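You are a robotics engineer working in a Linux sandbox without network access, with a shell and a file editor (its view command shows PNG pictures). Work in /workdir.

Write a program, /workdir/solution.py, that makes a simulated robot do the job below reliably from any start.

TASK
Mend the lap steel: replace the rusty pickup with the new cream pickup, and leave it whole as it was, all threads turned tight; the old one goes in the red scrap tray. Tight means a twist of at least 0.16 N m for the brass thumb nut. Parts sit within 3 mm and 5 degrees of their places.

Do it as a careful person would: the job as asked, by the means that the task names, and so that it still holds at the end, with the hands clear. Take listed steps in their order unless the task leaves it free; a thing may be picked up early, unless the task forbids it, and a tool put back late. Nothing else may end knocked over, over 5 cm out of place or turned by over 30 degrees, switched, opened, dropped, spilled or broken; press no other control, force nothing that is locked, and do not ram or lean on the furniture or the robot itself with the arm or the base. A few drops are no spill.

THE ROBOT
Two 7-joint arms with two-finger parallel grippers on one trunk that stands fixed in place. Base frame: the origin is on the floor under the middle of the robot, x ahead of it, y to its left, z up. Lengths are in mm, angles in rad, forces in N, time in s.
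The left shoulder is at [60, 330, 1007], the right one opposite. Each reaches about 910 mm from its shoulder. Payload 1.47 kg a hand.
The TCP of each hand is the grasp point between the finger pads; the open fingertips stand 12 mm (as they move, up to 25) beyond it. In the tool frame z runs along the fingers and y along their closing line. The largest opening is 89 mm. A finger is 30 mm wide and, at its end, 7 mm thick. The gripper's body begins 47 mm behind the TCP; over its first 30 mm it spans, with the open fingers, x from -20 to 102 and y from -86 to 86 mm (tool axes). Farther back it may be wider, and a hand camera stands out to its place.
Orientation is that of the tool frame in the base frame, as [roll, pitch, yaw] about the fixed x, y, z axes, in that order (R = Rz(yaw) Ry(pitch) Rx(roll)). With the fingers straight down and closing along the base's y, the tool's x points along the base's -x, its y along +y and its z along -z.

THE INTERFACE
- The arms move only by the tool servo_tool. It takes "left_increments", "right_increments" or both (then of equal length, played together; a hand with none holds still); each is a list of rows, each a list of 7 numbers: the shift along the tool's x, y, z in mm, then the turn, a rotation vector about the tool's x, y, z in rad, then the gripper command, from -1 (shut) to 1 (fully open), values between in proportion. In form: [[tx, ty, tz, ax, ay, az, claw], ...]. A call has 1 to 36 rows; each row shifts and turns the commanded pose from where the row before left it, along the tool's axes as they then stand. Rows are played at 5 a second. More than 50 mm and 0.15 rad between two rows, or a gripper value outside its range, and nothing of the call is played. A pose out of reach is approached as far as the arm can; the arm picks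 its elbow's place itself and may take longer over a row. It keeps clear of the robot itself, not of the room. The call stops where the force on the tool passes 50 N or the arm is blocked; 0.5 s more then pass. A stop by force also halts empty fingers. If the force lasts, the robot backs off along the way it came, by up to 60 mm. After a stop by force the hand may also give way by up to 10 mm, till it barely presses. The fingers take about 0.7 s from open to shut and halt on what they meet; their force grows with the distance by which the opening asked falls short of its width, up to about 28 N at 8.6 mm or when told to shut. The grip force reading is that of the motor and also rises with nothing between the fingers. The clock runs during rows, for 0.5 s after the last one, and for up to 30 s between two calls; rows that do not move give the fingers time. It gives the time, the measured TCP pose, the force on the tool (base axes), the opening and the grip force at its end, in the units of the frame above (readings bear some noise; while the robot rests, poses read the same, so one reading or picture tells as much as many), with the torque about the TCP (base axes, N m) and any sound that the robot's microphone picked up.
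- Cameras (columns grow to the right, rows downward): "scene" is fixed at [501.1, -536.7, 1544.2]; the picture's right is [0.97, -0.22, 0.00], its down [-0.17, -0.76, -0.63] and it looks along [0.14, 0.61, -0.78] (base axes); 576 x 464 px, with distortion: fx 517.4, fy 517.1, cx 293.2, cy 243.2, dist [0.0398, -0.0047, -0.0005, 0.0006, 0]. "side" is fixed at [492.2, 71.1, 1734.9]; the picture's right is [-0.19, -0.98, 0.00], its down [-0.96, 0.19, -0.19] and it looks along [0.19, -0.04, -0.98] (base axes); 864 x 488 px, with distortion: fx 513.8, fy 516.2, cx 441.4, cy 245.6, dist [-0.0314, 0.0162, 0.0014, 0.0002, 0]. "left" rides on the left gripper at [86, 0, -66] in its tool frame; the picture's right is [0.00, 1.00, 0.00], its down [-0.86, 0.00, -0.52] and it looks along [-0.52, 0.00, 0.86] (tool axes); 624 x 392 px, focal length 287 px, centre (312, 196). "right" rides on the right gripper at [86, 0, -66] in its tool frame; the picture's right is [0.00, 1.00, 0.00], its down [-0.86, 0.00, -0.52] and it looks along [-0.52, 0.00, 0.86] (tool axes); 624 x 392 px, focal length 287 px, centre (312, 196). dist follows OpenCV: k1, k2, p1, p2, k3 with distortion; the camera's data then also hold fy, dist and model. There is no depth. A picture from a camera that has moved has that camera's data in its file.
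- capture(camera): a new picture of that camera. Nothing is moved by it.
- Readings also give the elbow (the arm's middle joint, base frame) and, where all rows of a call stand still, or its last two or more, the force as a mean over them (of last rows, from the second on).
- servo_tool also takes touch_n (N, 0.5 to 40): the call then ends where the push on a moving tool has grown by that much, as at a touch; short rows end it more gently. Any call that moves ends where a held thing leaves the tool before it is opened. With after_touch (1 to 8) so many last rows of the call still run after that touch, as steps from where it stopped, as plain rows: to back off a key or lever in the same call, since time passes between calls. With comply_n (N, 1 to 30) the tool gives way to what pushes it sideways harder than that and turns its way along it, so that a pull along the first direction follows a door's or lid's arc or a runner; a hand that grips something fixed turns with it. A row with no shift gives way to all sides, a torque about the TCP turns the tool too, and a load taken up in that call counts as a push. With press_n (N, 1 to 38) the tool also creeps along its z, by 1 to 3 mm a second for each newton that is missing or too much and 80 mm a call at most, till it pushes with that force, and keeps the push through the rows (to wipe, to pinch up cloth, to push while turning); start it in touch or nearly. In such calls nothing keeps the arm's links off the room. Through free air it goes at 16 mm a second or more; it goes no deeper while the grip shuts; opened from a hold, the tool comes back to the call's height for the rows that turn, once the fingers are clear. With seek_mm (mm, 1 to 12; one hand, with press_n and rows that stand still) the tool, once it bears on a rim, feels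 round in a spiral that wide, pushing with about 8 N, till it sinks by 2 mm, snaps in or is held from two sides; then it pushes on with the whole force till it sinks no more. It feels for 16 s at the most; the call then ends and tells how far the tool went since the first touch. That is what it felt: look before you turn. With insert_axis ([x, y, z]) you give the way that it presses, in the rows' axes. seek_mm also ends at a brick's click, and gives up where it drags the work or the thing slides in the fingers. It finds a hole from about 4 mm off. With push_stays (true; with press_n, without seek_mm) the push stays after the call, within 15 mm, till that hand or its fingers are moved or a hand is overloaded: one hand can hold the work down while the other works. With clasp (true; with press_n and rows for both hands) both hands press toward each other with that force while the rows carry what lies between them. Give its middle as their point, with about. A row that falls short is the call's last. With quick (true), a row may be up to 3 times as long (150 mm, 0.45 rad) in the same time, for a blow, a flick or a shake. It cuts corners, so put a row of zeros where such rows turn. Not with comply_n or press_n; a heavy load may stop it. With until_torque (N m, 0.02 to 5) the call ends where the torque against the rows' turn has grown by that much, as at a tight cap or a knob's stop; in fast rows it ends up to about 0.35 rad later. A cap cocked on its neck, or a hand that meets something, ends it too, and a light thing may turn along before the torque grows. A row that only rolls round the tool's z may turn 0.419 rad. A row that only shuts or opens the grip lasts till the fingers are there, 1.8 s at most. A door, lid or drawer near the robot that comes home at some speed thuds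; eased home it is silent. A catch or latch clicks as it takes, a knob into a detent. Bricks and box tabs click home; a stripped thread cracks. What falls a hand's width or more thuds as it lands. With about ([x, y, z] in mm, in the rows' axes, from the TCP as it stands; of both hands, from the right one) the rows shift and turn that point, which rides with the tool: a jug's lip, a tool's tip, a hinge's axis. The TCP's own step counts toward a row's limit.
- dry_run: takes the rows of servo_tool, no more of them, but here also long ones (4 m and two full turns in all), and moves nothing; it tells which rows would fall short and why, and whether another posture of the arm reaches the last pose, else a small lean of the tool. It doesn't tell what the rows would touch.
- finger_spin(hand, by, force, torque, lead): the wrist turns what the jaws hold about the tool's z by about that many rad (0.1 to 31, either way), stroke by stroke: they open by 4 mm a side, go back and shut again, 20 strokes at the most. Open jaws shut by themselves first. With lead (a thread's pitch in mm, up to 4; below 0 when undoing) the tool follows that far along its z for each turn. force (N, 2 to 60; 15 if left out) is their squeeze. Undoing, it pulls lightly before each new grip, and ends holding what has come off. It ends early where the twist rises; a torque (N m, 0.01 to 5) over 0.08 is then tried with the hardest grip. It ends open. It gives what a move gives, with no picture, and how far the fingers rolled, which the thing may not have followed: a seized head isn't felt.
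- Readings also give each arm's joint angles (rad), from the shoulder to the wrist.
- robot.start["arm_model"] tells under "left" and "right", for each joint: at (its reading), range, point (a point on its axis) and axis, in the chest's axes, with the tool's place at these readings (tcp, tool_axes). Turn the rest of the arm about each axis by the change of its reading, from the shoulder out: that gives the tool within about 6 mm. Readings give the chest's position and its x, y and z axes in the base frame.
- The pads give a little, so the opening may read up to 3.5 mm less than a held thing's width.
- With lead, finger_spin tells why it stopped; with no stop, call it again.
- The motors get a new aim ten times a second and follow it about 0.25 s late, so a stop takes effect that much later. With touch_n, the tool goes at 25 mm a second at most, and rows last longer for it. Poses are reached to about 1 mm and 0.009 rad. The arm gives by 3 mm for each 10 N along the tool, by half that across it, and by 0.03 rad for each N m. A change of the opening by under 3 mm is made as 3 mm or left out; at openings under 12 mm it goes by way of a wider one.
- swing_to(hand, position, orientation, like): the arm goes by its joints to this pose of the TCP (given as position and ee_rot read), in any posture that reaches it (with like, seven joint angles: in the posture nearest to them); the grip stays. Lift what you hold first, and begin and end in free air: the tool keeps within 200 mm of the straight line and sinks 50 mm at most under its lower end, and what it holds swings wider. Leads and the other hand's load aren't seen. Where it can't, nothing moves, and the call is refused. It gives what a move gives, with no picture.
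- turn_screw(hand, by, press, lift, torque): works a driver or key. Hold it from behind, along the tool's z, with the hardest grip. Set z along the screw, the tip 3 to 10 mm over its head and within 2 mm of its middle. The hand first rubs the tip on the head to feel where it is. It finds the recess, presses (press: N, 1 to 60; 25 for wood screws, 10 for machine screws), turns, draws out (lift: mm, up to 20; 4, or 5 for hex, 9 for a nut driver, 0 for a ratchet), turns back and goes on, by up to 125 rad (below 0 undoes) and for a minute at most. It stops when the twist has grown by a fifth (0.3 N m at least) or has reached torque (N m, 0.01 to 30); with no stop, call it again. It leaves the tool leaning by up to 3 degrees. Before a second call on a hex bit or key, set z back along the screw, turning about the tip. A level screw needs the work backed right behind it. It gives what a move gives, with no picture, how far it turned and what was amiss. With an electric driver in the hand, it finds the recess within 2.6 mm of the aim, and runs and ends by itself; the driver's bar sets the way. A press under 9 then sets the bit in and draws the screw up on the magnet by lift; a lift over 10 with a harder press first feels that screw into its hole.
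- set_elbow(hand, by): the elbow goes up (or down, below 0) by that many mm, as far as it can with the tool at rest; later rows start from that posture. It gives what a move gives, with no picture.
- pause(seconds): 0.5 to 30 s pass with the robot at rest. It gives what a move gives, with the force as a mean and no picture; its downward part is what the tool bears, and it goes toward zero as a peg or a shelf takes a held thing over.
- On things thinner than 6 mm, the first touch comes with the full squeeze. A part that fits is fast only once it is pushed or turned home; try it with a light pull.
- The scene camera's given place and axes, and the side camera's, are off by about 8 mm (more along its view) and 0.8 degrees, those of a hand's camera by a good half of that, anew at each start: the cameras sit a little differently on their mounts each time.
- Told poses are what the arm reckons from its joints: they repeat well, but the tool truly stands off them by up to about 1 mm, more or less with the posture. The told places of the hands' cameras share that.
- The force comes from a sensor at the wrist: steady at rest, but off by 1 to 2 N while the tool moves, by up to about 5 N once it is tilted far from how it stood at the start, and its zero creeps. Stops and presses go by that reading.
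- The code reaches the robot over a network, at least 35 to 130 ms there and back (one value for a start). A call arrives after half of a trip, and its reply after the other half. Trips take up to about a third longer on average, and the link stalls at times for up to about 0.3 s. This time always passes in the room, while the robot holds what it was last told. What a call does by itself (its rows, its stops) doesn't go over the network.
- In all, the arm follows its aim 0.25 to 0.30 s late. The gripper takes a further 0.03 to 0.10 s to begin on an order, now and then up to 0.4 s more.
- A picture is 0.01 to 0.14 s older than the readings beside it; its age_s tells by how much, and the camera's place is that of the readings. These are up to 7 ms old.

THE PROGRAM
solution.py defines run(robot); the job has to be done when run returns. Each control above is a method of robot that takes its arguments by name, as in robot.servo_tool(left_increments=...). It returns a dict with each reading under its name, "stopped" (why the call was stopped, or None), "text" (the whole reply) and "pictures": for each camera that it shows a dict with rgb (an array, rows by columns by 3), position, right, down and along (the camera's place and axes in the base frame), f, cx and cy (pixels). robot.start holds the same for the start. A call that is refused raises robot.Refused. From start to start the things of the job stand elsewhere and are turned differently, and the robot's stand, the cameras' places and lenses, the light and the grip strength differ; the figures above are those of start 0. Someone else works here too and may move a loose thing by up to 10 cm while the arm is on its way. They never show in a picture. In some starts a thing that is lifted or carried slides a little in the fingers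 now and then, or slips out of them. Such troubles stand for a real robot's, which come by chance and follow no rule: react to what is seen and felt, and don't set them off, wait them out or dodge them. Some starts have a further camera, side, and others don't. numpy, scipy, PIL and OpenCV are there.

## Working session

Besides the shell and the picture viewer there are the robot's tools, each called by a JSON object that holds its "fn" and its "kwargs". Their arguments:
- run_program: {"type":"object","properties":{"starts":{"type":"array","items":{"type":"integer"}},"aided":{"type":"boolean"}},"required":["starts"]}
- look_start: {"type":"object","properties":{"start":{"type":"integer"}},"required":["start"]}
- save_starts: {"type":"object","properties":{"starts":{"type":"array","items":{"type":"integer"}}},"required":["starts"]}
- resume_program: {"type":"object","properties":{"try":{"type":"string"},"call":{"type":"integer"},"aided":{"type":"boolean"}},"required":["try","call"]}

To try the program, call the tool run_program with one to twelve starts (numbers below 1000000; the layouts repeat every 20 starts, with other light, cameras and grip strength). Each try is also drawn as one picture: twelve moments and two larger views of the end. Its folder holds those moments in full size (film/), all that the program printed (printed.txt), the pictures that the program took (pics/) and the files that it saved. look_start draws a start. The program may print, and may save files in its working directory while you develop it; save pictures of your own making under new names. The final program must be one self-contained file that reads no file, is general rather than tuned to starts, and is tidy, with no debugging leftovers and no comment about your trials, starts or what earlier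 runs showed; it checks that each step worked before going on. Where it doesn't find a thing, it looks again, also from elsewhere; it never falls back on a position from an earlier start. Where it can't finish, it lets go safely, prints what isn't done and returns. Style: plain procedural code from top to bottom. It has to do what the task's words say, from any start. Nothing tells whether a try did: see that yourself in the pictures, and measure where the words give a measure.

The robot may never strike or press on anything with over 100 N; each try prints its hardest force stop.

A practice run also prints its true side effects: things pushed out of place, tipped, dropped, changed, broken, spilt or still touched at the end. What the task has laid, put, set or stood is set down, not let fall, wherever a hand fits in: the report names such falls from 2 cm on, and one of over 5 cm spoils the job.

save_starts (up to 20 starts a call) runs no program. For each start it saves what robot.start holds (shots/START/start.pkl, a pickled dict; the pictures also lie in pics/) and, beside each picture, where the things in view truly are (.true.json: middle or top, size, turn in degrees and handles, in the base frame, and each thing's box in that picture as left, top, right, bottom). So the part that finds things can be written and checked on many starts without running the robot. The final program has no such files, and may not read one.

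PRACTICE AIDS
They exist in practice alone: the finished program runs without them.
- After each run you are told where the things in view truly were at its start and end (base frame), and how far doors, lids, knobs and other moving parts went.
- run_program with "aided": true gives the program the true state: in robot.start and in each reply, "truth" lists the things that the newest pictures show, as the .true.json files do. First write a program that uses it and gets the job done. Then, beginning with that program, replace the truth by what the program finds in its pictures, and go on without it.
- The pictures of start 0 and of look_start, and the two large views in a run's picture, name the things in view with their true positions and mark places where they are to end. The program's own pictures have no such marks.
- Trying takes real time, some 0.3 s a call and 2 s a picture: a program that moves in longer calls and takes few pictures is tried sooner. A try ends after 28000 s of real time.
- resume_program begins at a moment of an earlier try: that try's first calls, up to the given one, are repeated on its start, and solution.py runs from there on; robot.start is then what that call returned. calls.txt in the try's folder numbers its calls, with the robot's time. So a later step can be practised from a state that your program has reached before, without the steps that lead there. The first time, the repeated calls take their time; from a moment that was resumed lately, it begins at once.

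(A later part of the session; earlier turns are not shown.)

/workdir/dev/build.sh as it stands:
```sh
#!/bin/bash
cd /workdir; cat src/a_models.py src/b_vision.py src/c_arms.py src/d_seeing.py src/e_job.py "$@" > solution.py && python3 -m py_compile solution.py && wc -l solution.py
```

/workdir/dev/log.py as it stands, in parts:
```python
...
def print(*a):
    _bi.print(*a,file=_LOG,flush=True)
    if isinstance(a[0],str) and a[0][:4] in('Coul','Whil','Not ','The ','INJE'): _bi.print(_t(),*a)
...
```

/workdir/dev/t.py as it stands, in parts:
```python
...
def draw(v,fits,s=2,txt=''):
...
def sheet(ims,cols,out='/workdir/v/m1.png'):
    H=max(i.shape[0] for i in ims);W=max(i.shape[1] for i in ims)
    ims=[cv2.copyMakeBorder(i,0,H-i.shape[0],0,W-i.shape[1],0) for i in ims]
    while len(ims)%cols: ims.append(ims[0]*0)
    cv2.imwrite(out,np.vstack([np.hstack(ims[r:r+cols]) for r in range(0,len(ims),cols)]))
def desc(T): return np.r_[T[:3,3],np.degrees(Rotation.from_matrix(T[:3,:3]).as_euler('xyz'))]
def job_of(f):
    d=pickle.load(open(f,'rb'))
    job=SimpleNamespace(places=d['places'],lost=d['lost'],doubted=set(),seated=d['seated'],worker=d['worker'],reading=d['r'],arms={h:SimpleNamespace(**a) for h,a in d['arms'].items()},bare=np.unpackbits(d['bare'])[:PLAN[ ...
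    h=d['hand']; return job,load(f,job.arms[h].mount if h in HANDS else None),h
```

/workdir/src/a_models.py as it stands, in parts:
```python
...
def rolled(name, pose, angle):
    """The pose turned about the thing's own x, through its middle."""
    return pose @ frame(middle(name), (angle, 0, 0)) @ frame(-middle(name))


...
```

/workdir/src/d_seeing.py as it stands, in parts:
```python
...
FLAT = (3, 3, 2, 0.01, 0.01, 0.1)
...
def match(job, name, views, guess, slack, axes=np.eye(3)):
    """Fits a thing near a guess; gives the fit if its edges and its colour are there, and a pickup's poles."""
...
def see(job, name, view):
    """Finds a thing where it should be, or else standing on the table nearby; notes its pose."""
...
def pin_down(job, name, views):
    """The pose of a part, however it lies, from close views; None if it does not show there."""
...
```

```bash
cd /workdir; cat dev/t.py; echo ----; cat dev/rust_test.py; echo ----; cat dev/slide.py; echo ----; cat dev/inject.py; cat dev/p.py; echo ---; cat dev/log.py; ls runs | tail -30; ls runs/048_start230 | head -30
```

```text
import sys,pickle,glob,json,time
for _f in sorted(glob.glob('/workdir/src/*.py')): exec(open(_f).read())
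np.set_printoptions(precision=2,suppress=True,linewidth=170)
X0=np.load('/workdir/dev/x0.npy'); M0=frame(X0[:3],X0[3:6]/100)
NAMES={'new cream pickup':'new pickup','rusty pickup':'old pickup','chrome hand rest':'hand rest','brass thumb nut':'nut','red scrap tray':'tray'}
def tool_of(r,h='left'): return frame(r[h+'_position'],Rotation.from_euler('xyz',r[h+'_ee_rot']).as_matrix())
def tposes(truth):
    out={}
    for t in truth or []:
        if t['name'] in NAMES:
            out[NAMES[t['name']]]=frame([*t['centre'][:2],t['foot_top_z'][0]],[0,0,np.radians(t['yaw']+(0 if t['name']=='red scrap tray' else 90))])
    return out
def load(f,M=None):
    d=pickle.load(open(f,'rb')); h=d.get('hand','left')
    v=make_view(d['pic'],np.eye(4) if M is None else M,d['r'][h+'_opening'] if h in ('left','right') else None); v.rgb=d['pic']['rgb']; v.truth=tposes(d['truth']); v.name=f; v.r=d['r']
    return v
def draw(v,fits,s=2,txt=''):
    im=cv2.resize(v.rgb[:,:,::-1],None,fx=s,fy=s,interpolation=cv2.INTER_CUBIC)
    c,_=cv2.findContours(cv2.resize(v.blind,None,fx=s,fy=s),cv2.RETR_LIST,cv2.CHAIN_APPROX_NONE); cv2.drawContours(im,c,-1,(255,0,255),1)
    for name,f in fits:
        P=edge_points(THINGS[name].shape,f.pose,v)[0]
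        for Q,col in ((P,(0,0,255)),(getattr(f,'points',P[:0]),(0,255,0))):
            for a in project(v,apply(f.pose,Q)): cv2.circle(im,tuple(np.round((a+0.5)*s-0.5).astype(int)),1,col,-1 if s>1 else 1)
    cv2.putText(im,v.name[-24:]+' '+txt,(5,16),0,0.5,(0,255,255),1)
    return im
def sheet(ims,cols,out='/workdir/v/m1.png'):
    H=max(i.shape[0] for i in ims);W=max(i.shape[1] for i in ims)
    ims=[cv2.copyMakeBorder(i,0,H-i.shape[0],0,W-i.shape[1],0) for i in ims]
    while len(ims)%cols: ims.append(ims[0]*0)
    cv2.imwrite(out,np.vstack([np.hstack(ims[r:r+cols]) for r in range(0,len(ims),cols)]))
def desc(T): return np.r_[T[:3,3],np.degrees(Rotation.from_matrix(T[:3,:3]).as_euler('xyz'))]
def job_of(f):
    d=pickle.load(open(f,'rb'))
    job=SimpleNamespace(places=d['places'],lost=d['lost'],doubted=set(),seated=d['seated'],worker=d['worker'],reading=d['r'],arms={h:SimpleNamespace(**a) for h,a in d['arms'].items()},bare=np.unpackbits(d['bare'])[:PLAN[...,0].size].reshape(PLAN.shape[:2])>0)
    h=d['hand']; return job,load(f,job.arms[h].mount if h in HANDS else None),h
----
exec(open('/workdir/dev/t.py').read())
cases=pickle.load(open('dev/rust_cases.pkl','rb')); N='old pickup'
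for run,ids,pose,c,tl in cases[int(sys.argv[1])::2]:
    V=[]
    for i in ids:
        job,v,h=job_of(f'{run}/p{i:03}.pkl'); V.append(v)
    job.lost.add(N); maps=[evidence(job,N,v) for v in V]
    t=time.time(); P=pin_down(job,N,V); t=time.time()-t
    H=[p for lie in (0,np.pi/2,None) for p in hunt(job,N,V,maps,lie)[:2]]
    hd=min([np.linalg.norm(middle(N,p)-c) for p in H],default=99)
    ok=P is not None and np.linalg.norm(middle(N,P)-c)<3.5
    print('ok ' if ok else 'BAD',run,ids,c,tl,'hunt %.1f'%hd,P is not None and (middle(N,P).round(1),np.degrees(tilt(P)).round()),'%.1fs'%t,flush=True)
----

# ======== DEV: deliberate slides in the fingers ========
_S={'left':5,'rng':None,'blind':False}
_follow3=follow
def _rng(job):
    if _S['rng'] is None: _S['rng']=np.random.default_rng(int(job.robot.start['pictures']['scene']['rgb'].sum())+globals().get('_SEED',0))
    return _S['rng']
def _quiet(job,hand,poses,opening=None):
    arm=job.arms[hand]; h=arm.held; arm.held=None
    try: _follow(job,hand,poses,opening)
    finally: arm.held=h
def follow(job,hand,poses,opening=None,**o):
    who=_sys._getframe(1).f_code.co_name; arm=job.arms[hand]; rng=_rng(job)
    if who=='move': who=_sys._getframe(2).f_code.co_name
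    if who=='<genexpr>': who='lift' if not getattr(_sys._getframe(2),'f_locals',{}).get('_') else 'relift'
    name=arm.held
    if who=='lift' and _S['left'] and rng.random()<_PS.get(name,0):
        _S['left']-=1
        d=rng.uniform(0.3,0.9)*{'hand rest':15.5,'nut':11}.get(name,9.5); th=0
        if rng.random()<0.4: th=rng.uniform(-0.2,0.2); d*=0.4
        _S['blind']=rng.random()<0.6
        print('INJECT slide',name,'d %.1f th %.2f'%(d,th),'unseen' if _S['blind'] else '')
        _quiet(job,hand,[arm.aim]*4,wide_of(arm.width))
        _quiet(job,hand,way_between(job,hand,arm.aim,raised(arm.aim,d)@frame(turn=(0,th,0)),5))
        _quiet(job,hand,[arm.aim]*5,0)
        poses=way_between(job,hand,arm.aim,poses[-1],3)
    elif who=='carry' and _S['left'] and rng.random()<_PC.get(name,0):
        hm=height_map(job,name)
        ks=[k for k in range(1,len(poses)) if headroom(hm,corners(name,poses[k-1]@inverse(arm.grip)))<11]
        if ks:
            _S['left']-=1; k=int(rng.choice(ks))
            if _follow(job,hand,poses[:k],**o): return True
            print('INJECT sink',name,_d(job.places[name]))
            _quiet(job,hand,[arm.aim]*2,arm.width+5)
            _quiet(job,hand,[arm.aim]*4,0)
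            poses=poses[k:]
    try: return _follow(job,hand,poses,opening,**o)
    finally:
        r=job.reading
        if r['stopped'] or who in('holds_twist','set_jaws','carry','lift'):
            print(_t(),who,hand,np.array(r[hand+'_position']),'F',np.array(r[hand+'_ft_force']),'M',r[hand+'_moment'],'op',r[hand+'_opening'],r[hand+'_gripper_force'],(r['stopped'] or '')[:40 if 'touch_n' in o and 'as was asked' in (r['stopped'] or '') else 300])
_sih=see_in_hand
def see_in_hand(job,hand,view):
    who=_sys._getframe(1).f_code.co_name; arm=job.arms[hand]
    if _S['blind'] and who=='lift':
        _S['blind']=False; return False
    g=arm.grip; r=_sih(job,hand,view); t=_D['truth'].get(arm.held); p=job.places[arm.held]
    print(_t(),'INHAND',who,arm.held,r,'change',_d(g@inverse(arm.grip)),'err',t and np.round(middle(arm.held,p)-t['centre'],1),'tilt %.0f'%np.degrees(tilt(p)),t and t['tilt'])
    return r
_PS={'nut':0.3,'hand rest':0.75,'new pickup':0.3,'old pickup':0.6}
_PC={'nut':0.1,'hand rest':0.3,'new pickup':0.15,'old pickup':0.15}
TRIES=7
----

# ======== DEV: deliberate drops ========
_I={'left':4,'rng':None}
_follow2=follow
def follow(job,hand,poses,opening=None,**o):
    who=_sys._getframe(1).f_code.co_name; arm=job.arms[hand]
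    if _I['rng'] is None: _I['rng']=np.random.default_rng(int(job.robot.start['pictures']['scene']['rgb'].sum())+globals().get('_SEED',0))
    rng=_I['rng']
    if who=='carry' and arm.held and _I['left'] and rng.random()<globals().get('_P',{}).get(arm.held,0.3):
        _I['left']-=1; k=int(rng.integers(1,len(poses)+1)); name=arm.held
        _follow2(job,hand,poses[:k])
        print('INJECT',name,_d(job.places[name]))
        nxt=poses[k:k+2] or poses[-1:]
        return _follow2(job,hand,nxt+nxt[-1:]*3,wide_of(arm.width))
    try: return _follow(job,hand,poses,opening,**o)
    finally:
        r=job.reading
        if who=='move': who=_sys._getframe(2).f_code.co_name
        if r['stopped'] or who in('holds_twist','set_jaws','carry'):
            print(_t(),who,hand,np.array(r[hand+'_position']),'F',np.array(r[hand+'_ft_force']),'M',r[hand+'_moment'],'op',r[hand+'_opening'],r[hand+'_gripper_force'],'j',r[hand+'_joint angles'][4:],(r['stopped'] or '')[:60 if 'touch_n' in o and 'as was asked' in (r['stopped'] or '') else 300])
TRIES=7
_P={'nut':0.25,'hand rest':0.6,'new pickup':0.35,'old pickup':0.15}
_I['left']=6
TRIES=7
---


# ======== DEV LOGGING ========
import pickle as _pk, sys as _sys
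np.set_printoptions(precision=1, suppress=True, linewidth=200)
_D={'n':0,'truth':{},'job':None}
import builtins as _bi
_LOG=open('log.txt','w')
def print(*a):
    _bi.print(*a,file=_LOG,flush=True)
    if isinstance(a[0],str) and a[0][:4] in('Coul','Whil','Not ','The ','INJE'): _bi.print(_t(),*a)
_NAMES={'new cream pickup':'new pickup','rusty pickup':'old pickup','chrome hand rest':'hand rest','brass thumb nut':'nut','red scrap tray':'tray'}
def _d(T): return np.r_[T[:3,3],np.degrees(Rotation.from_matrix(T[:3,:3]).as_euler('xyz'))]
def _t(): return '%5.0f'%_D['job'].reading['t']
_begin=begin
def begin(robot):
    job=_D['job']=_begin(robot); return job
def look(job,camera):
    r=job.robot.capture(camera=camera); pic=r['pictures'][camera]; _D['n']+=1
    _D['truth']={_NAMES[t['name']]:t for t in r.get('truth',[]) if t['name'] in _NAMES}
    _pk.dump({'pic':pic,'truth':r.get('truth'),'r':{k:v for k,v in job.reading.items() if k not in('pictures','text','arm_model','truth')},'hand':camera,
      'places':dict(job.places),'arms':{h:dict(vars(a)) for h,a in job.arms.items()},'seated':set(job.seated),'lost':set(job.lost),'worker':job.worker,'bare':np.packbits(job.bare),'by':_sys._getframe(1).f_code.co_name},open('p%03d.pkl'%_D['n'],'wb'))
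    print(_t(),'LOOK',_D['n'],camera,_sys._getframe(1).f_code.co_name)
    return make_view(pic,job.arms[camera].mount,job.reading[camera+'_opening']) if camera in HANDS else make_view(pic)
_fit=fit
def fit(*a,**k):
    _D['fit']=_fit(*a,**k); return _D['fit']
_cs=colour_share
def colour_share(*a):
    _D['cs']=_cs(*a); return _D['cs']
_match=match
def match(job,name,view,guess,slack,axes=np.eye(3)):
    _D['cs']=-1; f=_match(job,name,view,guess,slack,axes); g=_D['fit']; t=_D['truth'].get(name)
    m=getattr(g,'marks',[])
    print('      ','fit' if f else 'NO ',name,_d(g.pose),'moved %.1f sup %.2f merit %d marks %.2f col %.2f'%(distance(guess,g.pose),g.support,g.merit,np.mean(m) if len(m) else -1,_D['cs']),'| true %s %s %s'%(t['centre'][:2]+t['foot_top_z'][:1],t['yaw'],t['tilt']) if t else '')
    return f
_follow=follow
def follow(job,hand,poses,opening=None,**o):
    try: return _follow(job,hand,poses,opening,**o)
    finally:
        r=job.reading; who=_sys._getframe(1).f_code.co_name
        if who=='move': who=_sys._getframe(2).f_code.co_name
        if r['stopped'] or who in('holds_twist','set_jaws','carry'):
            print(_t(),who,hand,np.array(r[hand+'_position']),'F',np.array(r[hand+'_ft_force']),'Mz',r[hand+'_moment'][2],'op',r[hand+'_opening'],r[hand+'_gripper_force'],'j7 %.1f'%r[hand+'_joint angles'][6],(r['stopped'] or '')[:60 if 'touch_n' in o and 'as was asked' in (r['stopped'] or '') else 300],{k:v for k,v in r.items() if 'sound' in k or 'heard' in k} or '')
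_spin=spin
def spin(job,hand,**o):
    s=_spin(job,hand,**o); r=job.reading; print(_t(),'SPIN',o,_d(job.arms[hand].aim),r.get('fingers rolled'),'op',r[hand+'_opening'],s); return s
_lower=lower
def lower(job,hand,pose):
    g=_lower(job,hand,pose); print(_t(),'LOWER',job.arms[hand].held,'gap %.1f'%g,'aside',(job.places[job.arms[hand].held]-pose)[:2,3]); return g
_cal=calibrate
def calibrate(job,hand,name,h,weight):
    _cal(job,hand,name,h,weight); m=job.arms[hand].mount; print(_t(),'MOUNT',m[:3,3],rotation_vector(m)*1000,name,_d(job.places[name]),'cost %.0f'%_D['cost'])
_ls=least_squares
def least_squares(*a,**k):
    r=_ls(*a,**k); _D['cost']=r.cost; return r
_att=attempt
def attempt(job,what,*a):
    print(_t(),'STEP',what); return _att(job,what,*a)
_any=any_grip
def any_grip(job,name):
    import time; t=time.process_time(); r=_any(job,name); print(_t(),'ANYGRIP',name,_d(job.places[name]),r[0],_d(r[1]),r[2],'%.1fs'%(time.process_time()-t)); return r
_hunt=hunt
def hunt(job,name,views,maps,lie=None):
    r=_hunt(job,name,views,maps,lie); print(_t(),'HUNT',name,len(views),lie,*[_d(p) for p in r[:2]]); return r
_pin=pin_down
def pin_down(job,name,views):
    r=_pin(job,name,views); t=_D['truth'].get(name); print(_t(),'PINNED',name,r is not None and (middle(name,r),np.degrees(tilt(r)).round()),t and (t['centre'],t['tilt'])); return r
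_sq=square_grip
def square_grip(job,hand,name,poses,most):
    r=_sq(job,hand,name,poses,most); print(_t(),'SQUARE',hand,name,None if r is None else _d(r)); return r
_gh=go_home
def go_home(job,hand):
    t=job.reading['t']; j0=job.reading[hand+'_joint angles']; p0=job.reading[hand+'_position']; _gh(job,hand)
    if job.reading['t']>t: print(_t(),'HOME',hand,'%.1fs'%(job.reading['t']-t),p0,j0,'->',job.reading[hand+'_joint angles'])
TRIES=3
037_start209
038_start209
039_start209
040_start209
041_start209
042_start209
043_start209
044_start209
045_start209
046_start220
046_start221
046_start222
046_start223
046_start224
046_start225
046_start226
046_start227
047_start209
048_start228
048_start229
048_start230
048_start231
048_start232
048_start233
048_start234
048_start235
048_start236
048_start237
048_start238
048_start239
calls.txt
film
film.png
log.txt
p001.pkl
p002.pkl
p003.pkl
p004.pkl
p005.pkl
p006.pkl
p007.pkl
p008.pkl
p009.pkl
p010.pkl
p011.pkl
p012.pkl
p013.pkl
p014.pkl
p015.pkl
p016.pkl
p017.pkl
p018.pkl
p019.pkl
p020.pkl
p021.pkl
p022.pkl
p023.pkl
p024.pkl
p025.pkl
p026.pkl
```

```bash
cd /workdir; dev/build.sh; (time python3 dev/rust_test.py 0) > /tmp/r0.txt 2>&1 & (cd /workdir; sleep 2; time python3 dev/rust_test.py 1) > /tmp/r1.txt 2>&1; wait; tail -40 /tmp/r0.txt; tail -40 /tmp/r1.txt
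```

```text
1479 solution.py
ok  runs/022_start16 [27, 28, 29] [598. 180. 751.] 180 hunt 1.1 (array([598.2, 181.1, 749.7]), np.float64(180.0)) 9.1s
ok  runs/023_start19 [19, 20, 21] [735. 200. 783.] 0 hunt 5.9 (array([733.8, 200. , 782.4]), np.float64(1.0)) 7.6s
ok  runs/023_start28 [20, 21, 22] [736. 151. 788.] 47 hunt 5.9 (array([736.2, 151.7, 788.2]), np.float64(46.0)) 8.8s
ok  runs/023_start50 [22, 23, 24] [603. -12. 751.] 0 hunt 0.6 (array([602. , -12.3, 753.1]), np.float64(2.0)) 8.1s
ok  runs/024_start16 [24, 25, 26] [597. 241. 752.] 90 hunt 0.8 (array([597.2, 241.6, 752.2]), np.float64(180.0)) 7.8s
BAD runs/024_start16 [35, 36, 37] [617.  14. 752.] 90 hunt 0.4 (array([617.3,  15.5, 748.4]), np.float64(89.0)) 7.2s
ok  runs/024_start16 [55, 56, 57] [613.  10. 751.] 0 hunt 0.9 (array([613. ,  10.4, 751.1]), np.float64(1.0)) 8.0s
ok  runs/024_start18 [27, 28, 29] [686.  82. 793.] 0 hunt 1.2 (array([686.7,  81.8, 793.2]), np.float64(0.0)) 7.1s
ok  runs/024_start26 [19, 20, 21] [735. 181. 793.] 0 hunt 2.2 (array([734.4, 180.8, 793.4]), np.float64(0.0)) 8.5s
ok  runs/024_start26 [30, 31, 32] [594. -42. 751.] 180 hunt 0.8 (array([592.9, -42.2, 752.2]), np.float64(180.0)) 6.7s
ok  runs/024_start28 [20, 21, 22] [735. 150. 787.] 51 hunt 7.2 (array([735.8, 150.7, 787.7]), np.float64(51.0)) 7.5s
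ok  runs/024_start28 [31, 32, 33] [592.  22. 776.] 90 hunt 0.6 (array([592.3,  21.7, 775.8]), np.float64(89.0)) 8.3s
ok  runs/024_start59 [21, 22, 23] [735. 168. 793.] 0 hunt 1.0 (array([735.6, 169.7, 793.6]), np.float64(0.0)) 8.9s
ok  runs/028_start11 [47, 48, 49] [689.  74. 793.] 0 hunt 1.3 (array([687.6,  74. , 793.4]), np.float64(0.0)) 7.7s
ok  runs/028_start11 [62, 63, 64] [734.  81. 793.] 0 hunt 3.5 (array([733.4,  80.4, 793.3]), np.float64(0.0)) 9.1s
ok  runs/028_start11 [76, 77, 78] [668.  71. 793.] 0 hunt 1.5 (array([666.4,  70.3, 794.5]), np.float64(1.0)) 8.0s
ok  runs/028_start33 [22, 23, 24] [661. 272. 793.] 0 hunt 0.3 (array([660. , 271.4, 793.1]), np.float64(1.0)) 7.8s
ok  runs/028_start33 [36, 37, 38] [736. 272. 793.] 0 hunt 2.2 (array([736. , 271.4, 793.1]), np.float64(0.0)) 7.8s
ok  runs/028_start33 [60, 61, 62] [683. 272. 793.] 0 hunt 0.5 (array([682.5, 272. , 793.1]), np.float64(1.0)) 8.6s
ok  runs/028_start44 [21, 22, 23] [605. 279. 752.] 90 hunt 1.5 (array([603.7, 278.1, 752.6]), np.float64(180.0)) 9.4s
ok  runs/028_start44 [89, 90, 91] [518. 353. 752.] 90 hunt 1.5 (array([516.5, 351.2, 752.4]), np.float64(87.0)) 7.6s
ok  runs/028_start50 [25, 26, 27] [588. 213. 752.] 90 hunt 0.8 (array([589. , 212.1, 753.4]), np.float64(89.0)) 8.4s
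ok  runs/028_start59 [27, 28, 29] [736. 172. 793.] 0 hunt 1.2 (array([736.3, 173.9, 794.1]), np.float64(1.0)) 8.6s

real	4m37.532s
user	4m22.539s
sys	0m12.070s
ok  runs/022_start16 [31, 32, 33] [598. 181. 751.] 180 hunt 1.0 (array([598.3, 181.5, 750.4]), np.float64(180.0)) 8.7s
ok  runs/023_start19 [23, 24, 25] [570. 171. 751.] 0 hunt 0.6 (array([569.7, 170.6, 752.4]), np.float64(1.0)) 8.3s
ok  runs/023_start41 [19, 20, 21] [735.  99. 783.] 0 hunt 7.4 (array([736.1,  99.7, 783.1]), np.float64(0.0)) 8.8s
ok  runs/024_start16 [20, 21, 22] [613. 223. 751.] 180 hunt 2.6 (array([613. , 222.9, 752.7]), np.float64(180.0)) 8.6s
ok  runs/024_start16 [31, 32, 33] [540.  55. 752.] 90 hunt 0.8 (array([539.8,  56.1, 753. ]), np.float64(90.0)) 8.4s
ok  runs/024_start16 [45, 46, 47] [605.  17. 751.] 180 hunt 0.5 (array([604.6,  17.2, 751.1]), np.float64(178.0)) 8.7s
ok  runs/024_start18 [23, 24, 25] [735.  81. 793.] 0 hunt 2.2 (array([735.7,  81.4, 793.3]), np.float64(0.0)) 9.2s
ok  runs/024_start18 [31, 32, 33] [576.  89. 751.] 0 hunt 0.9 (array([577. ,  89.2, 751.2]), np.float64(0.0)) 8.5s
ok  runs/024_start26 [26, 27, 28] [595. -56. 751.] 180 hunt 1.6 (array([593.9, -55.7, 750.7]), np.float64(179.0)) 7.5s
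ok  runs/024_start26 [37, 38, 39] [576. -76. 776.] 90 hunt 1.9 (array([575.4, -75.4, 776.1]), np.float64(90.0)) 6.5s
ok  runs/024_start28 [24, 25, 26] [614. 105. 766.] 81 hunt 1.7 (array([615. , 105.2, 765.3]), np.float64(83.0)) 8.7s
ok  runs/024_start28 [38, 39, 40] [612. -43. 751.] 0 hunt 0.8 (array([611.4, -43.6, 751.8]), np.float64(1.0)) 8.9s
ok  runs/028_start11 [19, 20, 21] [687.  73. 793.] 0 hunt 2.0 (array([686.5,  72.1, 793.1]), np.float64(1.0)) 9.1s
ok  runs/028_start11 [58, 59, 60] [735.  99. 783.] 0 hunt 8.4 (array([734. ,  98.7, 782.4]), np.float64(1.0)) 8.4s
ok  runs/028_start11 [69, 70, 71] [696.  72. 793.] 0 hunt 0.8 (array([695.1,  71.5, 793.7]), np.float64(1.0)) 9.0s
ok  runs/028_start23 [32, 33, 34] [706. 172. 793.] 0 hunt 1.0 (array([706.2, 172.8, 793.6]), np.float64(0.0)) 9.3s
ok  runs/028_start33 [29, 30, 31] [685. 272. 793.] 0 hunt 1.1 (array([684.4, 271.7, 793.2]), np.float64(0.0)) 9.2s
ok  runs/028_start33 [43, 44, 45] [609. 270. 776.] 90 hunt 1.7 (array([608.2, 270. , 775.6]), np.float64(90.0)) 8.7s
ok  runs/028_start33 [67, 68, 69] [651. 272. 793.] 0 hunt 0.9 (array([650.7, 271.3, 792.9]), np.float64(1.0)) 10.2s
ok  runs/028_start44 [27, 28, 29] [573. 304. 752.] 90 hunt 1.3 (array([571.8, 302.4, 752.5]), np.float64(89.0)) 9.1s
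ok  runs/028_start50 [19, 20, 21] [627. 180. 777.] 70 hunt 0.5 (array([626.5, 179.3, 777.1]), np.float64(72.0)) 9.1s
ok  runs/028_start59 [19, 20, 21] [735. 181. 793.] 0 hunt 0.5 (array([735.3, 182.8, 794.2]), np.float64(0.0)) 8.8s
ok  runs/028_start59 [38, 39, 40] [707. 172. 793.] 0 hunt 1.5 (array([707.5, 173.6, 793.4]), np.float64(1.0)) 7.1s

real	4m44.291s
user	4m24.966s
sys	0m12.354s
```

```bash
cd /workdir; grep -n -E "PINNED|Could|INJECT|ANYGRIP|LOOK|STEP" runs/048_start230/log.txt | sed -n 20,90p | cut -c1-200
```

```text
59:  296 LOOK 17 left approach
62:  303 LOOK 18 left lift
67:  307 LOOK 19 left put_into
75:  314 LOOK 20 left release
77:  314 STEP put the old pickup in the tray
80:  314 ANYGRIP old pickup [734.7 199.7 772.1  -0.2   0.1  -0.3] left [734.7 199.9 808.7 179.8   0.   -0.3] 24 0.2s
81:  319 LOOK 21 left approach
84:  326 LOOK 22 left lift
91:  340 LOOK 23 left put_on_table
98:  350 LOOK 24 left release
103:  360 LOOK 25 right approach
106:  367 LOOK 26 right lift
110:INJECT sink old pickup [ 598.3 -111.2  780.6   -0.3    0.3   47.6]
112:Could not yet put the old pickup in the tray: the old pickup slipped from the fingers.
115:  392 LOOK 27 right look_at
116:  395 LOOK 28 right look_at
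117:  399 LOOK 29 right look_at
145:  399 PINNED old pickup (array([ 571.5, -112.9,  752.6]), np.float64(180.0)) ([572.0, -113.0, 752.0], 90)
148:  399 ANYGRIP old pickup [ 571.5 -112.9  763.9  180.    -0.1    7. ] right [ 570.  -101.2  765.8  179.9   25.8   97. ] 72 0.2s
149:  412 LOOK 30 right approach
152:  418 LOOK 31 right lift
157:  425 LOOK 32 right put_on_table
164:  435 LOOK 33 right release
168:  435 ANYGRIP old pickup [ 563.7  -43.3  749.6  -91.6   -0.2 -151.4] right [573.6 -61.4 763.7 179.8  17.2 -61.5] 72 0.2s
169:  441 LOOK 34 right approach
174:  441 ANYGRIP old pickup [ 573.2  -60.1  749.8   88.4   -0.2 -150.8] right [ 563.1  -42.   764.5 -179.8   17.2  119.2] 72 0.2s
175:  450 LOOK 35 right approach
180:  450 ANYGRIP old pickup [ 563.6  -42.9  750.2  -91.6   -0.2 -151.8] right [573.4 -61.1 764.3 179.8  17.2 -61.9] 72 0.2s
181:  459 LOOK 36 right approach
186:  459 ANYGRIP old pickup [ 573.3  -60.2  749.9   88.4   -0.2 -150.9] right [ 563.3  -42.1  764.7 -179.8   17.2  119.2] 72 0.2s
187:  468 LOOK 37 right approach
192:  468 ANYGRIP old pickup [ 563.8  -42.8  750.1  -91.6   -0.2 -151.5] right [573.7 -61.  764.3 179.8  17.2 -61.6] 72 0.2s
193:  476 LOOK 38 right approach
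198:  476 ANYGRIP old pickup [ 573.3  -60.5  749.9   88.4   -0.2 -150.8] right [ 563.2  -42.4  764.7 -179.8   17.2  119.3] 72 0.2s
199:  486 LOOK 39 right approach
202:Could not yet put the old pickup in the tray: the old pickup cannot be brought where it belongs.
206:  490 ANYGRIP old pickup [ 563.9  -43.   750.2  -91.6   -0.2 -151.6] right [573.8 -61.2 764.3 179.8  17.2 -61.7] 72 0.2s
207:  495 LOOK 40 right approach
212:  495 ANYGRIP old pickup [ 573.3  -60.5  749.9   88.4   -0.2 -150.9] right [ 563.3  -42.4  764.6 -179.8   17.2  119.2] 72 0.2s
213:  504 LOOK 41 right approach
218:  504 ANYGRIP old pickup [ 563.8  -43.2  750.3  -91.6   -0.2 -151.5] right [573.7 -61.3 764.5 179.8  17.2 -61.5] 72 0.2s
219:  513 LOOK 42 right approach
224:  513 ANYGRIP old pickup [ 573.3  -60.7  749.8   88.4   -0.2 -150.8] right [ 563.2  -42.6  764.6 -179.8   17.2  119.3] 72 0.2s
225:  522 LOOK 43 right approach
230:  522 ANYGRIP old pickup [ 564.   -43.1  750.   -91.6   -0.2 -151.4] right [573.9 -61.3 764.1 179.8  17.2 -61.5] 72 0.2s
231:  531 LOOK 44 right approach
236:  531 ANYGRIP old pickup [ 572.9  -60.6  749.8   88.4   -0.2 -151. ] right [ 562.9  -42.5  764.6 -179.8   17.2  119.1] 72 0.2s
237:  540 LOOK 45 right approach
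242:  540 ANYGRIP old pickup [ 563.7  -42.6  750.2  -91.6   -0.2 -152. ] right [573.4 -60.8 764.3 179.8  17.2 -62.1] 72 0.2s
243:  549 LOOK 46 right approach
246:Could not yet put the old pickup in the tray: the old pickup cannot be brought where it belongs.
250:  555 ANYGRIP old pickup [ 572.9  -60.5  749.8   88.4   -0.2 -150.9] right [ 562.9  -42.4  764.6 -179.8   17.2  119.2] 72 0.2s
251:  560 LOOK 47 right approach
256:  560 ANYGRIP old pickup [ 563.6  -43.1  750.   -91.6   -0.2 -151.7] right [573.4 -61.3 764.1 179.8  17.2 -61.8] 72 0.2s
257:  569 LOOK 48 right approach
262:  569 ANYGRIP old pickup [ 572.9  -60.2  749.7   88.4   -0.2 -151. ] right [ 562.9  -42.   764.5 -179.8   17.2  119. ] 72 0.2s
263:  578 LOOK 49 right approach
268:  578 ANYGRIP old pickup [ 563.9  -43.3  750.   -91.6   -0.2 -151.6] right [573.8 -61.5 764.1 179.8  17.2 -61.6] 72 0.2s
269:  587 LOOK 50 right approach
274:  587 ANYGRIP old pickup [ 573.5  -60.7  749.5   88.4   -0.2 -151.1] right [ 563.5  -42.5  764.3 -179.8   17.2  118.9] 72 0.2s
275:  596 LOOK 51 right approach
280:  596 ANYGRIP old pickup [ 563.4  -43.2  749.7  -91.7   -0.2 -151.7] right [573.3 -61.4 763.8 179.8  17.2 -61.8] 72 0.2s
281:  605 LOOK 52 right approach
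286:  605 ANYGRIP old pickup [ 573.2  -60.1  749.6   88.4   -0.2 -150.8] right [ 563.1  -42.1  764.4 -179.8   17.2  119.3] 72 0.2s
287:  614 LOOK 53 right approach
290:Could not yet put the old pickup in the tray: the old pickup cannot be brought where it belongs.
294:  620 ANYGRIP old pickup [ 563.6  -43.4  749.9  -91.7   -0.2 -151.6] right [573.5 -61.6 764.  179.8  17.2 -61.6] 72 0.2s
295:  625 LOOK 54 right approach
300:  625 ANYGRIP old pickup [ 573.3  -60.3  749.9   88.4   -0.2 -150.7] right [ 563.2  -42.2  764.7 -179.8   17.2  119.3] 72 0.1s
301:  634 LOOK 55 right approach
306:  634 ANYGRIP old pickup [ 563.7  -43.   750.   -91.7   -0.2 -151.5] right [573.6 -61.2 764.2 179.8  17.2 -61.6] 72 0.2s
```

```bash
cd /workdir; grep -n -E "PINNED|Could|INJECT|ANYGRIP|LOOK|STEP" runs/048_start233/log.txt | sed -n 18,80p | cut -c1-200
```

```text
52:  274 STEP take the hand rest off
55:  278 LOOK 16 left approach
58:  284 LOOK 17 left lift
63:  289 LOOK 18 left put_into
71:  296 LOOK 19 left release
73:  296 STEP put the old pickup in the tray
76:  299 LOOK 20 left approach
79:  306 LOOK 21 left lift
85:INJECT sink old pickup [597.1  -2.7 780.7  -0.1  -0.2 -66.7]
87:Could not yet put the old pickup in the tray: the old pickup slipped from the fingers.
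90:  346 LOOK 22 right look_at
91:  349 LOOK 23 right look_at
92:  352 LOOK 24 right look_at
119:  352 PINNED old pickup (array([606.2,  24.3, 753.5]), np.float64(180.0)) ([606.0, 26.0, 752.0], 90)
122:  352 ANYGRIP old pickup [ 606.2   24.3  764.8 -179.8   -0.1  -17.2] left [ 602.7   13.1  766.7 -179.9   25.8 -107.1] 72 0.2s
124:  369 LOOK 25 left approach
127:  376 LOOK 26 left lift
132:  381 LOOK 27 left put_on_table
139:  391 LOOK 28 left release
143:  391 ANYGRIP old pickup [565.4  62.7 751.3  91.   -0.1 -28.9] left [ 553.8   41.8  766.3 -179.9   25.8 -118.8] 72 0.2s
144:  397 LOOK 29 left approach
149:  397 ANYGRIP old pickup [555.6  43.8 751.3 -89.   -0.1 -28.5] left [567.   64.8 766.7 179.9  25.8  61.4] 72 0.2s
150:  407 LOOK 30 left approach
155:  407 ANYGRIP old pickup [565.9  63.6 751.6  91.   -0.1 -29.3] left [ 554.2   42.8  766.6 -179.9   25.8 -119.2] 72 0.2s
156:  416 LOOK 31 left approach
161:  416 ANYGRIP old pickup [555.5  44.3 751.4 -89.   -0.1 -28.6] left [566.9  65.2 766.7 179.9  25.8  61.3] 72 0.2s
162:  426 LOOK 32 left approach
167:  426 ANYGRIP old pickup [566.   63.7 751.7  91.   -0.1 -28.9] left [ 554.4   42.8  766.7 -179.9   25.8 -118.9] 72 0.2s
168:  435 LOOK 33 left approach
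173:  435 ANYGRIP old pickup [555.   43.7 751.3 -89.   -0.1 -28.6] left [566.4  64.7 766.7 179.9  25.8  61.3] 72 0.2s
174:  445 LOOK 34 left approach
177:Could not yet put the old pickup in the tray: the old pickup cannot be brought where it belongs.
181:  450 ANYGRIP old pickup [566.2  63.6 751.7  91.   -0.1 -28.8] left [ 554.6   42.7  766.7 -179.9   25.8 -118.7] 72 0.2s
182:  456 LOOK 35 left approach
187:  456 ANYGRIP old pickup [555.1  43.8 751.3 -89.   -0.1 -28.8] left [566.6  64.7 766.7 179.9  25.8  61.2] 72 0.2s
188:  466 LOOK 36 left approach
193:  466 ANYGRIP old pickup [566.2  63.7 751.7  91.   -0.1 -29.4] left [ 554.5   42.9  766.7 -179.8   25.8 -119.3] 72 0.2s
194:  475 LOOK 37 left approach
199:  475 ANYGRIP old pickup [555.3  43.7 751.3 -89.   -0.2 -28.7] left [566.8  64.7 766.7 179.8  25.8  61.2] 72 0.2s
200:  485 LOOK 38 left approach
205:  485 ANYGRIP old pickup [566.1  63.7 751.6  91.   -0.2 -28.9] left [ 554.6   42.8  766.6 -179.8   25.8 -118.8] 72 0.2s
206:  494 LOOK 39 left approach
211:  494 ANYGRIP old pickup [555.   43.8 751.2 -89.   -0.2 -28.9] left [566.6  64.7 766.6 179.8  25.8  61. ] 72 0.2s
212:  504 LOOK 40 left approach
217:  504 ANYGRIP old pickup [566.   63.5 751.7  91.   -0.2 -29. ] left [ 554.4   42.6  766.7 -179.8   25.8 -118.9] 72 0.2s
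218:  513 LOOK 41 left approach
221:Could not yet put the old pickup in the tray: the old pickup cannot be brought where it belongs.
225:  518 ANYGRIP old pickup [555.3  43.7 751.3 -89.   -0.2 -28.7] left [566.7  64.7 766.7 179.8  25.8  61.2] 72 0.2s
226:  523 LOOK 42 left approach
231:  523 ANYGRIP old pickup [566.   63.7 751.6  91.   -0.2 -29. ] left [ 554.4   42.9  766.6 -179.8   25.8 -118.9] 72 0.2s
232:  533 LOOK 43 left approach
237:  533 ANYGRIP old pickup [555.3  44.1 751.  -89.   -0.2 -28.8] left [566.7  65.1 766.4 179.8  25.8  61.2] 72 0.2s
238:  542 LOOK 44 left approach
243:  542 ANYGRIP old pickup [566.   63.4 751.6  91.   -0.2 -29. ] left [ 554.4   42.5  766.6 -179.8   25.8 -118.9] 72 0.2s
244:  552 LOOK 45 left approach
249:  552 ANYGRIP old pickup [555.1  44.  751.1 -89.   -0.2 -29.2] left [566.7  64.9 766.5 179.8  25.8  60.7] 72 0.2s
250:  561 LOOK 46 left approach
255:  561 ANYGRIP old pickup [565.9  63.7 751.6  91.   -0.2 -29.1] left [ 554.3   42.8  766.6 -179.8   25.8 -119. ] 72 0.2s
256:  571 LOOK 47 left approach
261:  571 ANYGRIP old pickup [555.3  43.7 751.1 -89.   -0.2 -28.7] left [566.7  64.7 766.5 179.8  25.8  61.2] 72 0.2s
262:  580 LOOK 48 left approach
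265:Could not yet put the old pickup in the tray: the old pickup cannot be brought where it belongs.
269:  586 ANYGRIP old pickup [565.9  63.3 751.5  91.   -0.2 -29.1] left [ 554.2   42.4  766.5 -179.8   25.8 -119. ] 72 0.1s
```

```bash
cd /workdir; cat > /tmp/x.py <<'EOF'
exec(open('/workdir/dev/t.py').read())
N='old pickup'
ims=[]
for run,ids,later in (('runs/048_start230',[27,28,29],[30,33,34,35,36]),('runs/048_start233',[22,23,24],[25,28,29,30,31])):
    V=[]
    for i in ids:
        job,v,h=job_of(f'{run}/p{i:03}.pkl'); V.append(v)
    job.lost.add(N)
    P=pin_down(job,N,V); print(run,'pinned',desc(P))
    for v in V: ims.append(draw(v,[(N,SimpleNamespace(pose=P))],1))
    for i in later:
        job,v,h=job_of(f'{run}/p{i:03}.pkl')
        b=job.places[N]
        fits=[match(job,N,[v],rolled(N,b,n*np.pi/2),FLAT) for n in range(4)]
        print('   ',i,'before',desc(b),[f and (round(f.support,2),int(f.merit),int(f.marks.sum()),len(f.marks)) for f in fits])
        try:
            see(job,N,v); print('        after',desc(job.places[N]))
        except Setback as e: print('        ',e)
        ims.append(draw(v,[(N,SimpleNamespace(pose=job.places[N]))],1))
sheet(ims,4)
EOF
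python3 /tmp/x.py
```

```text
runs/048_start230 pinned [ 571.46 -112.88  764.05  179.93   -0.2     7.02]
    30 before [ 571.45 -112.87  763.92  179.98   -0.12    7.02] [(np.float64(0.89), 97, 0, 0), None, None, (np.float64(0.92), 104, 0, 0)]
        after [ 572.61 -115.42  761.91  179.61    0.07    6.71]
    33 before [ 563.48  -43.51  750.09  -91.63   -0.17 -151.33] [(np.float64(0.98), 122, 0, 0), None, None, (np.float64(0.98), 123, 0, 0)]
        after [ 563.75  -43.4   749.3   -91.68   -0.21 -151.48]
    34 before [ 563.67  -43.28  749.55  -91.63   -0.17 -151.43] [None, None, (np.float64(0.97), 119, 0, 0), (np.float64(0.99), 125, 0, 0)]
        after [ 573.41  -60.46  750.12   88.49   -0.35 -150.64]
    35 before [ 573.16  -60.12  749.77   88.37   -0.18 -150.84] [None, (np.float64(0.97), 116, 0, 0), (np.float64(0.97), 117, 0, 0), None]
        after [ 569.35  -53.61  760.53  178.36   -0.23 -151.88]
    36 before [ 563.57  -42.87  750.15  -91.64   -0.17 -151.84] [None, None, (np.float64(0.98), 121, 0, 0), (np.float64(0.98), 122, 0, 0)]
        after [ 573.36  -60.3   750.02   88.5    -0.23 -150.81]
runs/048_start233 pinned [ 606.16   24.16  765.   -179.59   -0.22  -17.2 ]
    25 before [ 606.19   24.31  764.81 -179.8    -0.13  -17.16] [(np.float64(0.99), 112, 0, 0), (np.float64(0.98), 110, 0, 0), None, None]
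        after [ 607.26   27.6   762.87 -179.58   -0.18  -16.13]
    28 before [565.93  63.29 751.36  91.01  -0.07 -28.87] [(np.float64(1.0), 130, 0, 0), (np.float64(1.0), 132, 0, 0), None, None]
        after [565.39  62.73 751.28  90.9   -0.07 -28.88]
    29 before [565.39  62.73 751.33  91.    -0.07 -28.88] [None, (np.float64(1.0), 129, 0, 0), (np.float64(0.99), 128, 0, 0), None]
        after [ 561.2    54.11  762.34 -179.28   -0.1   -28.42]
    30 before [555.57  43.81 751.29 -89.02  -0.09 -28.55] [None, None, (np.float64(0.97), 122, 0, 0), (np.float64(1.0), 128, 0, 0)]
        after [565.87  63.58 751.65  91.44  -0.12 -29.48]
    31 before [565.87  63.62 751.59  91.    -0.09 -29.29] [None, (np.float64(0.99), 127, 0, 0), (np.float64(1.0), 130, 0, 0), None]
        after [ 561.16   54.63  762.33 -179.17   -0.14  -28.62]
```

View /workdir/v/m1.png

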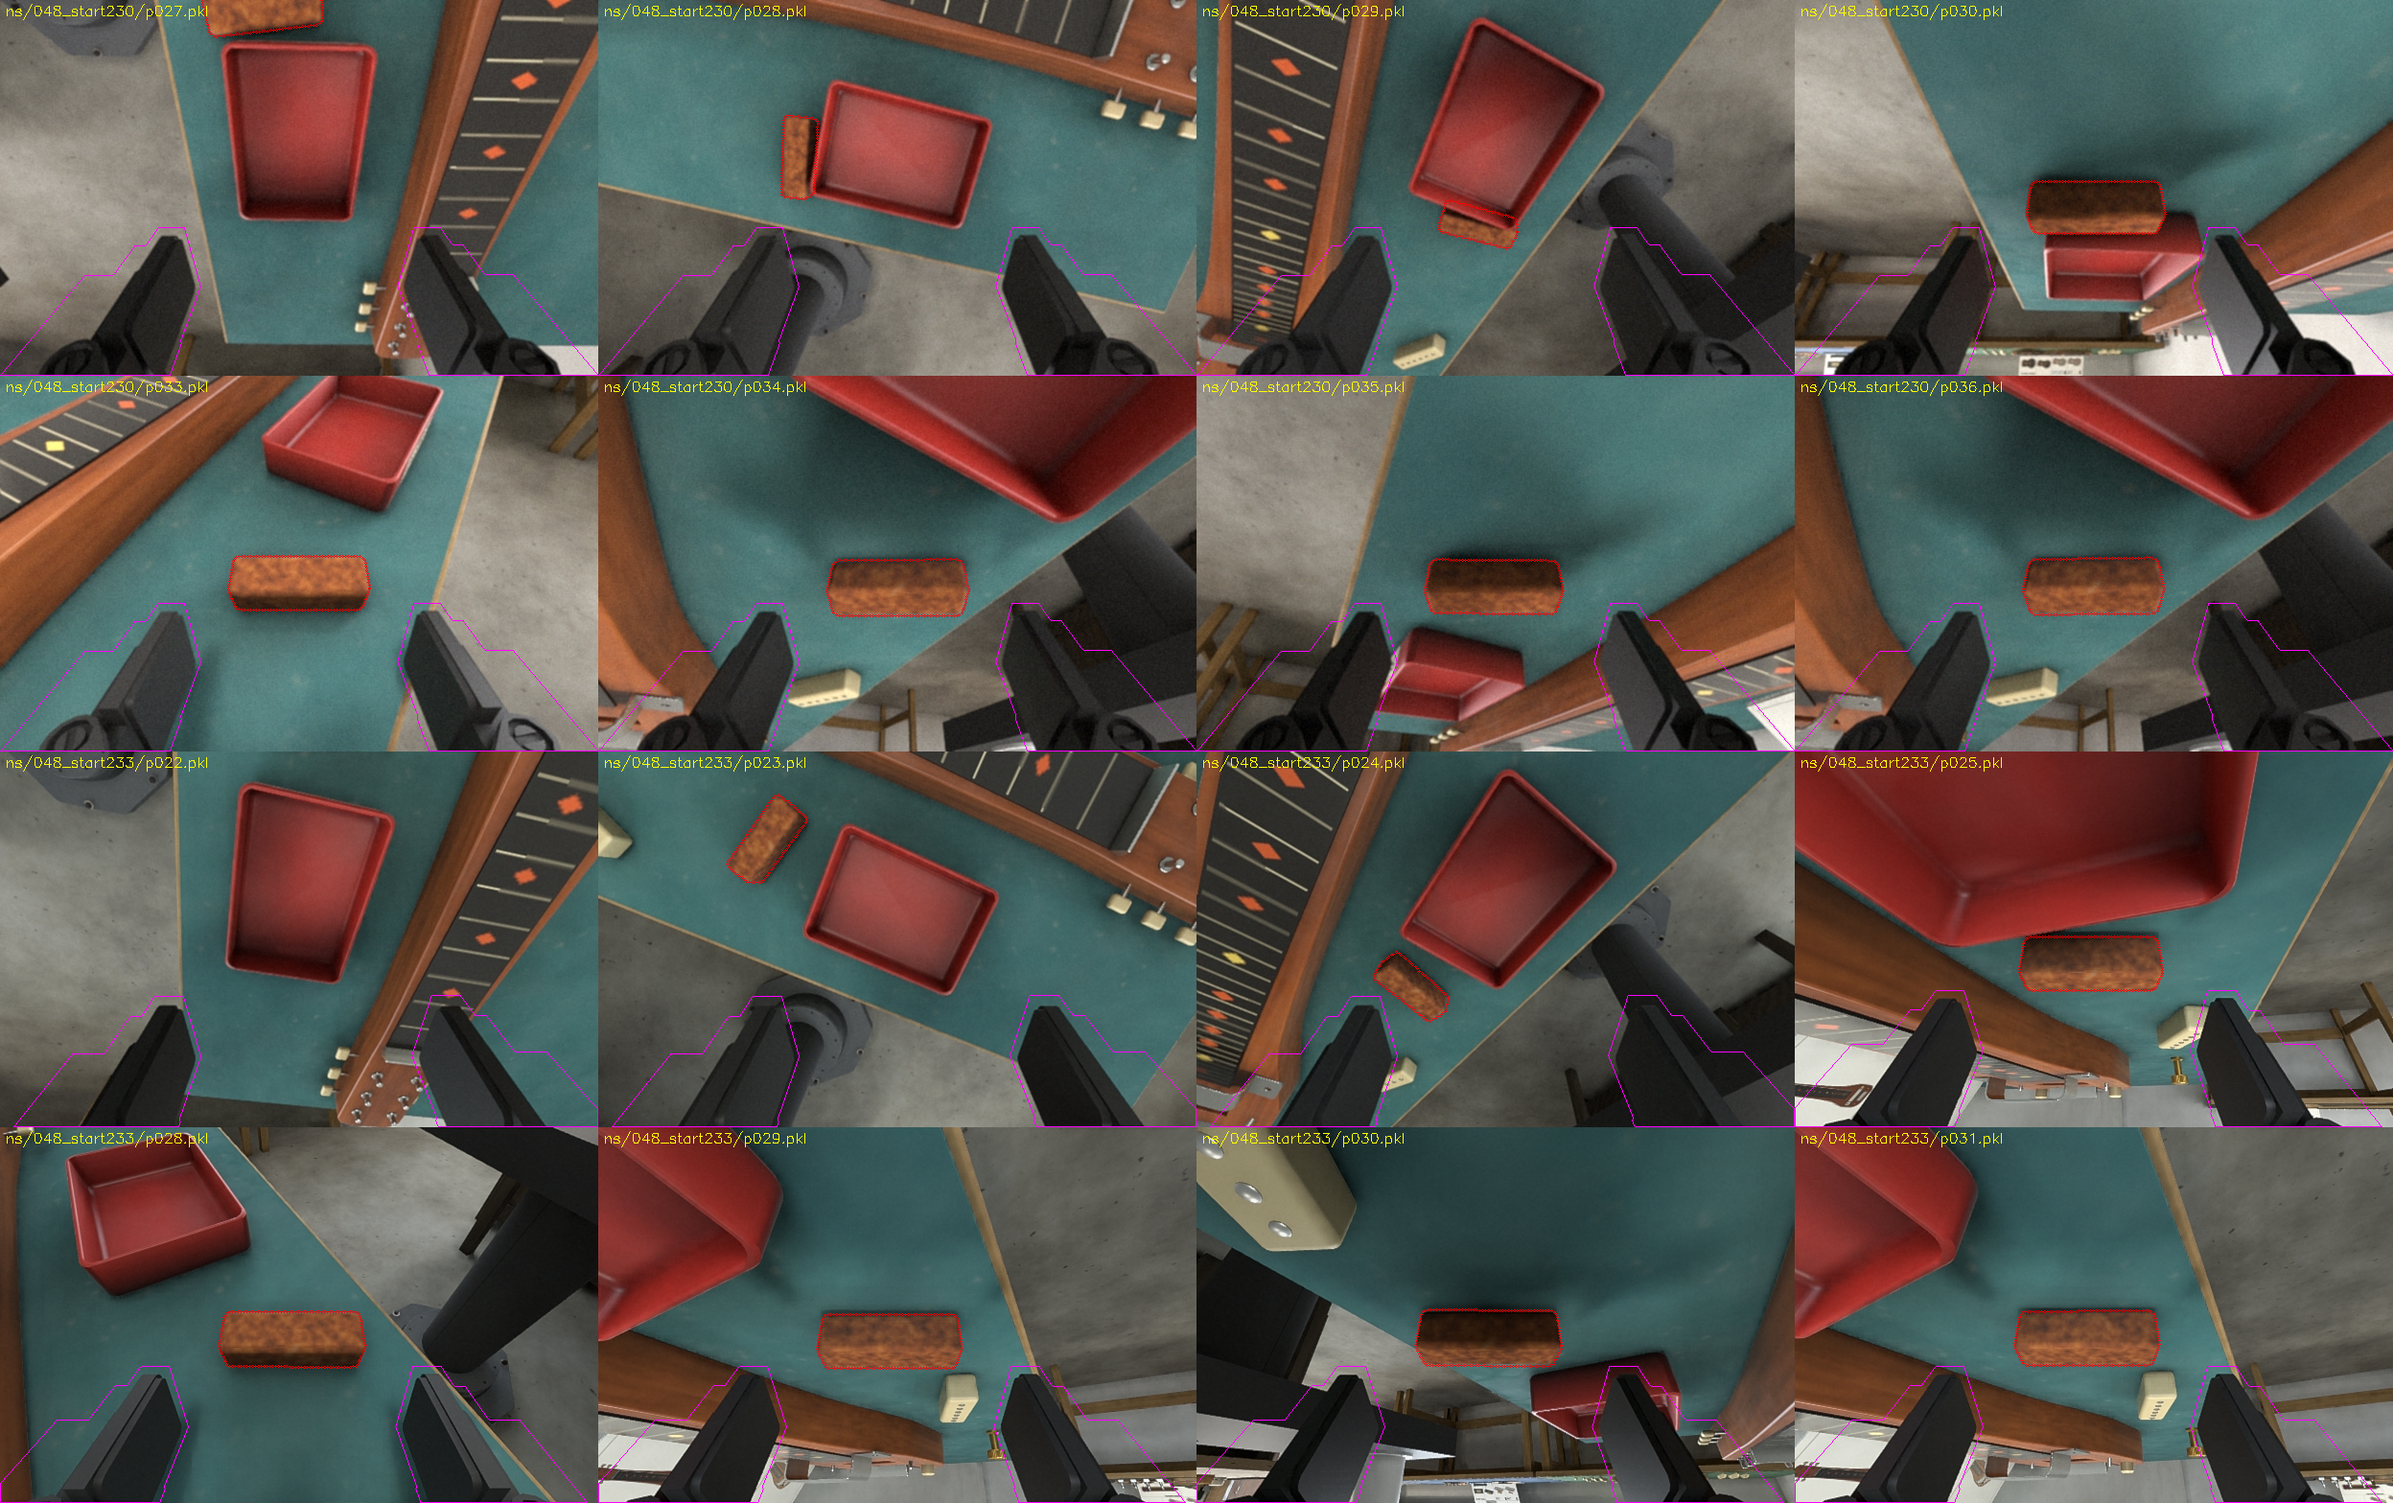

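```bash
cd /workdir; dev/build.sh dev/log.py dev/slide.py
```

```text
1607 solution.py
```

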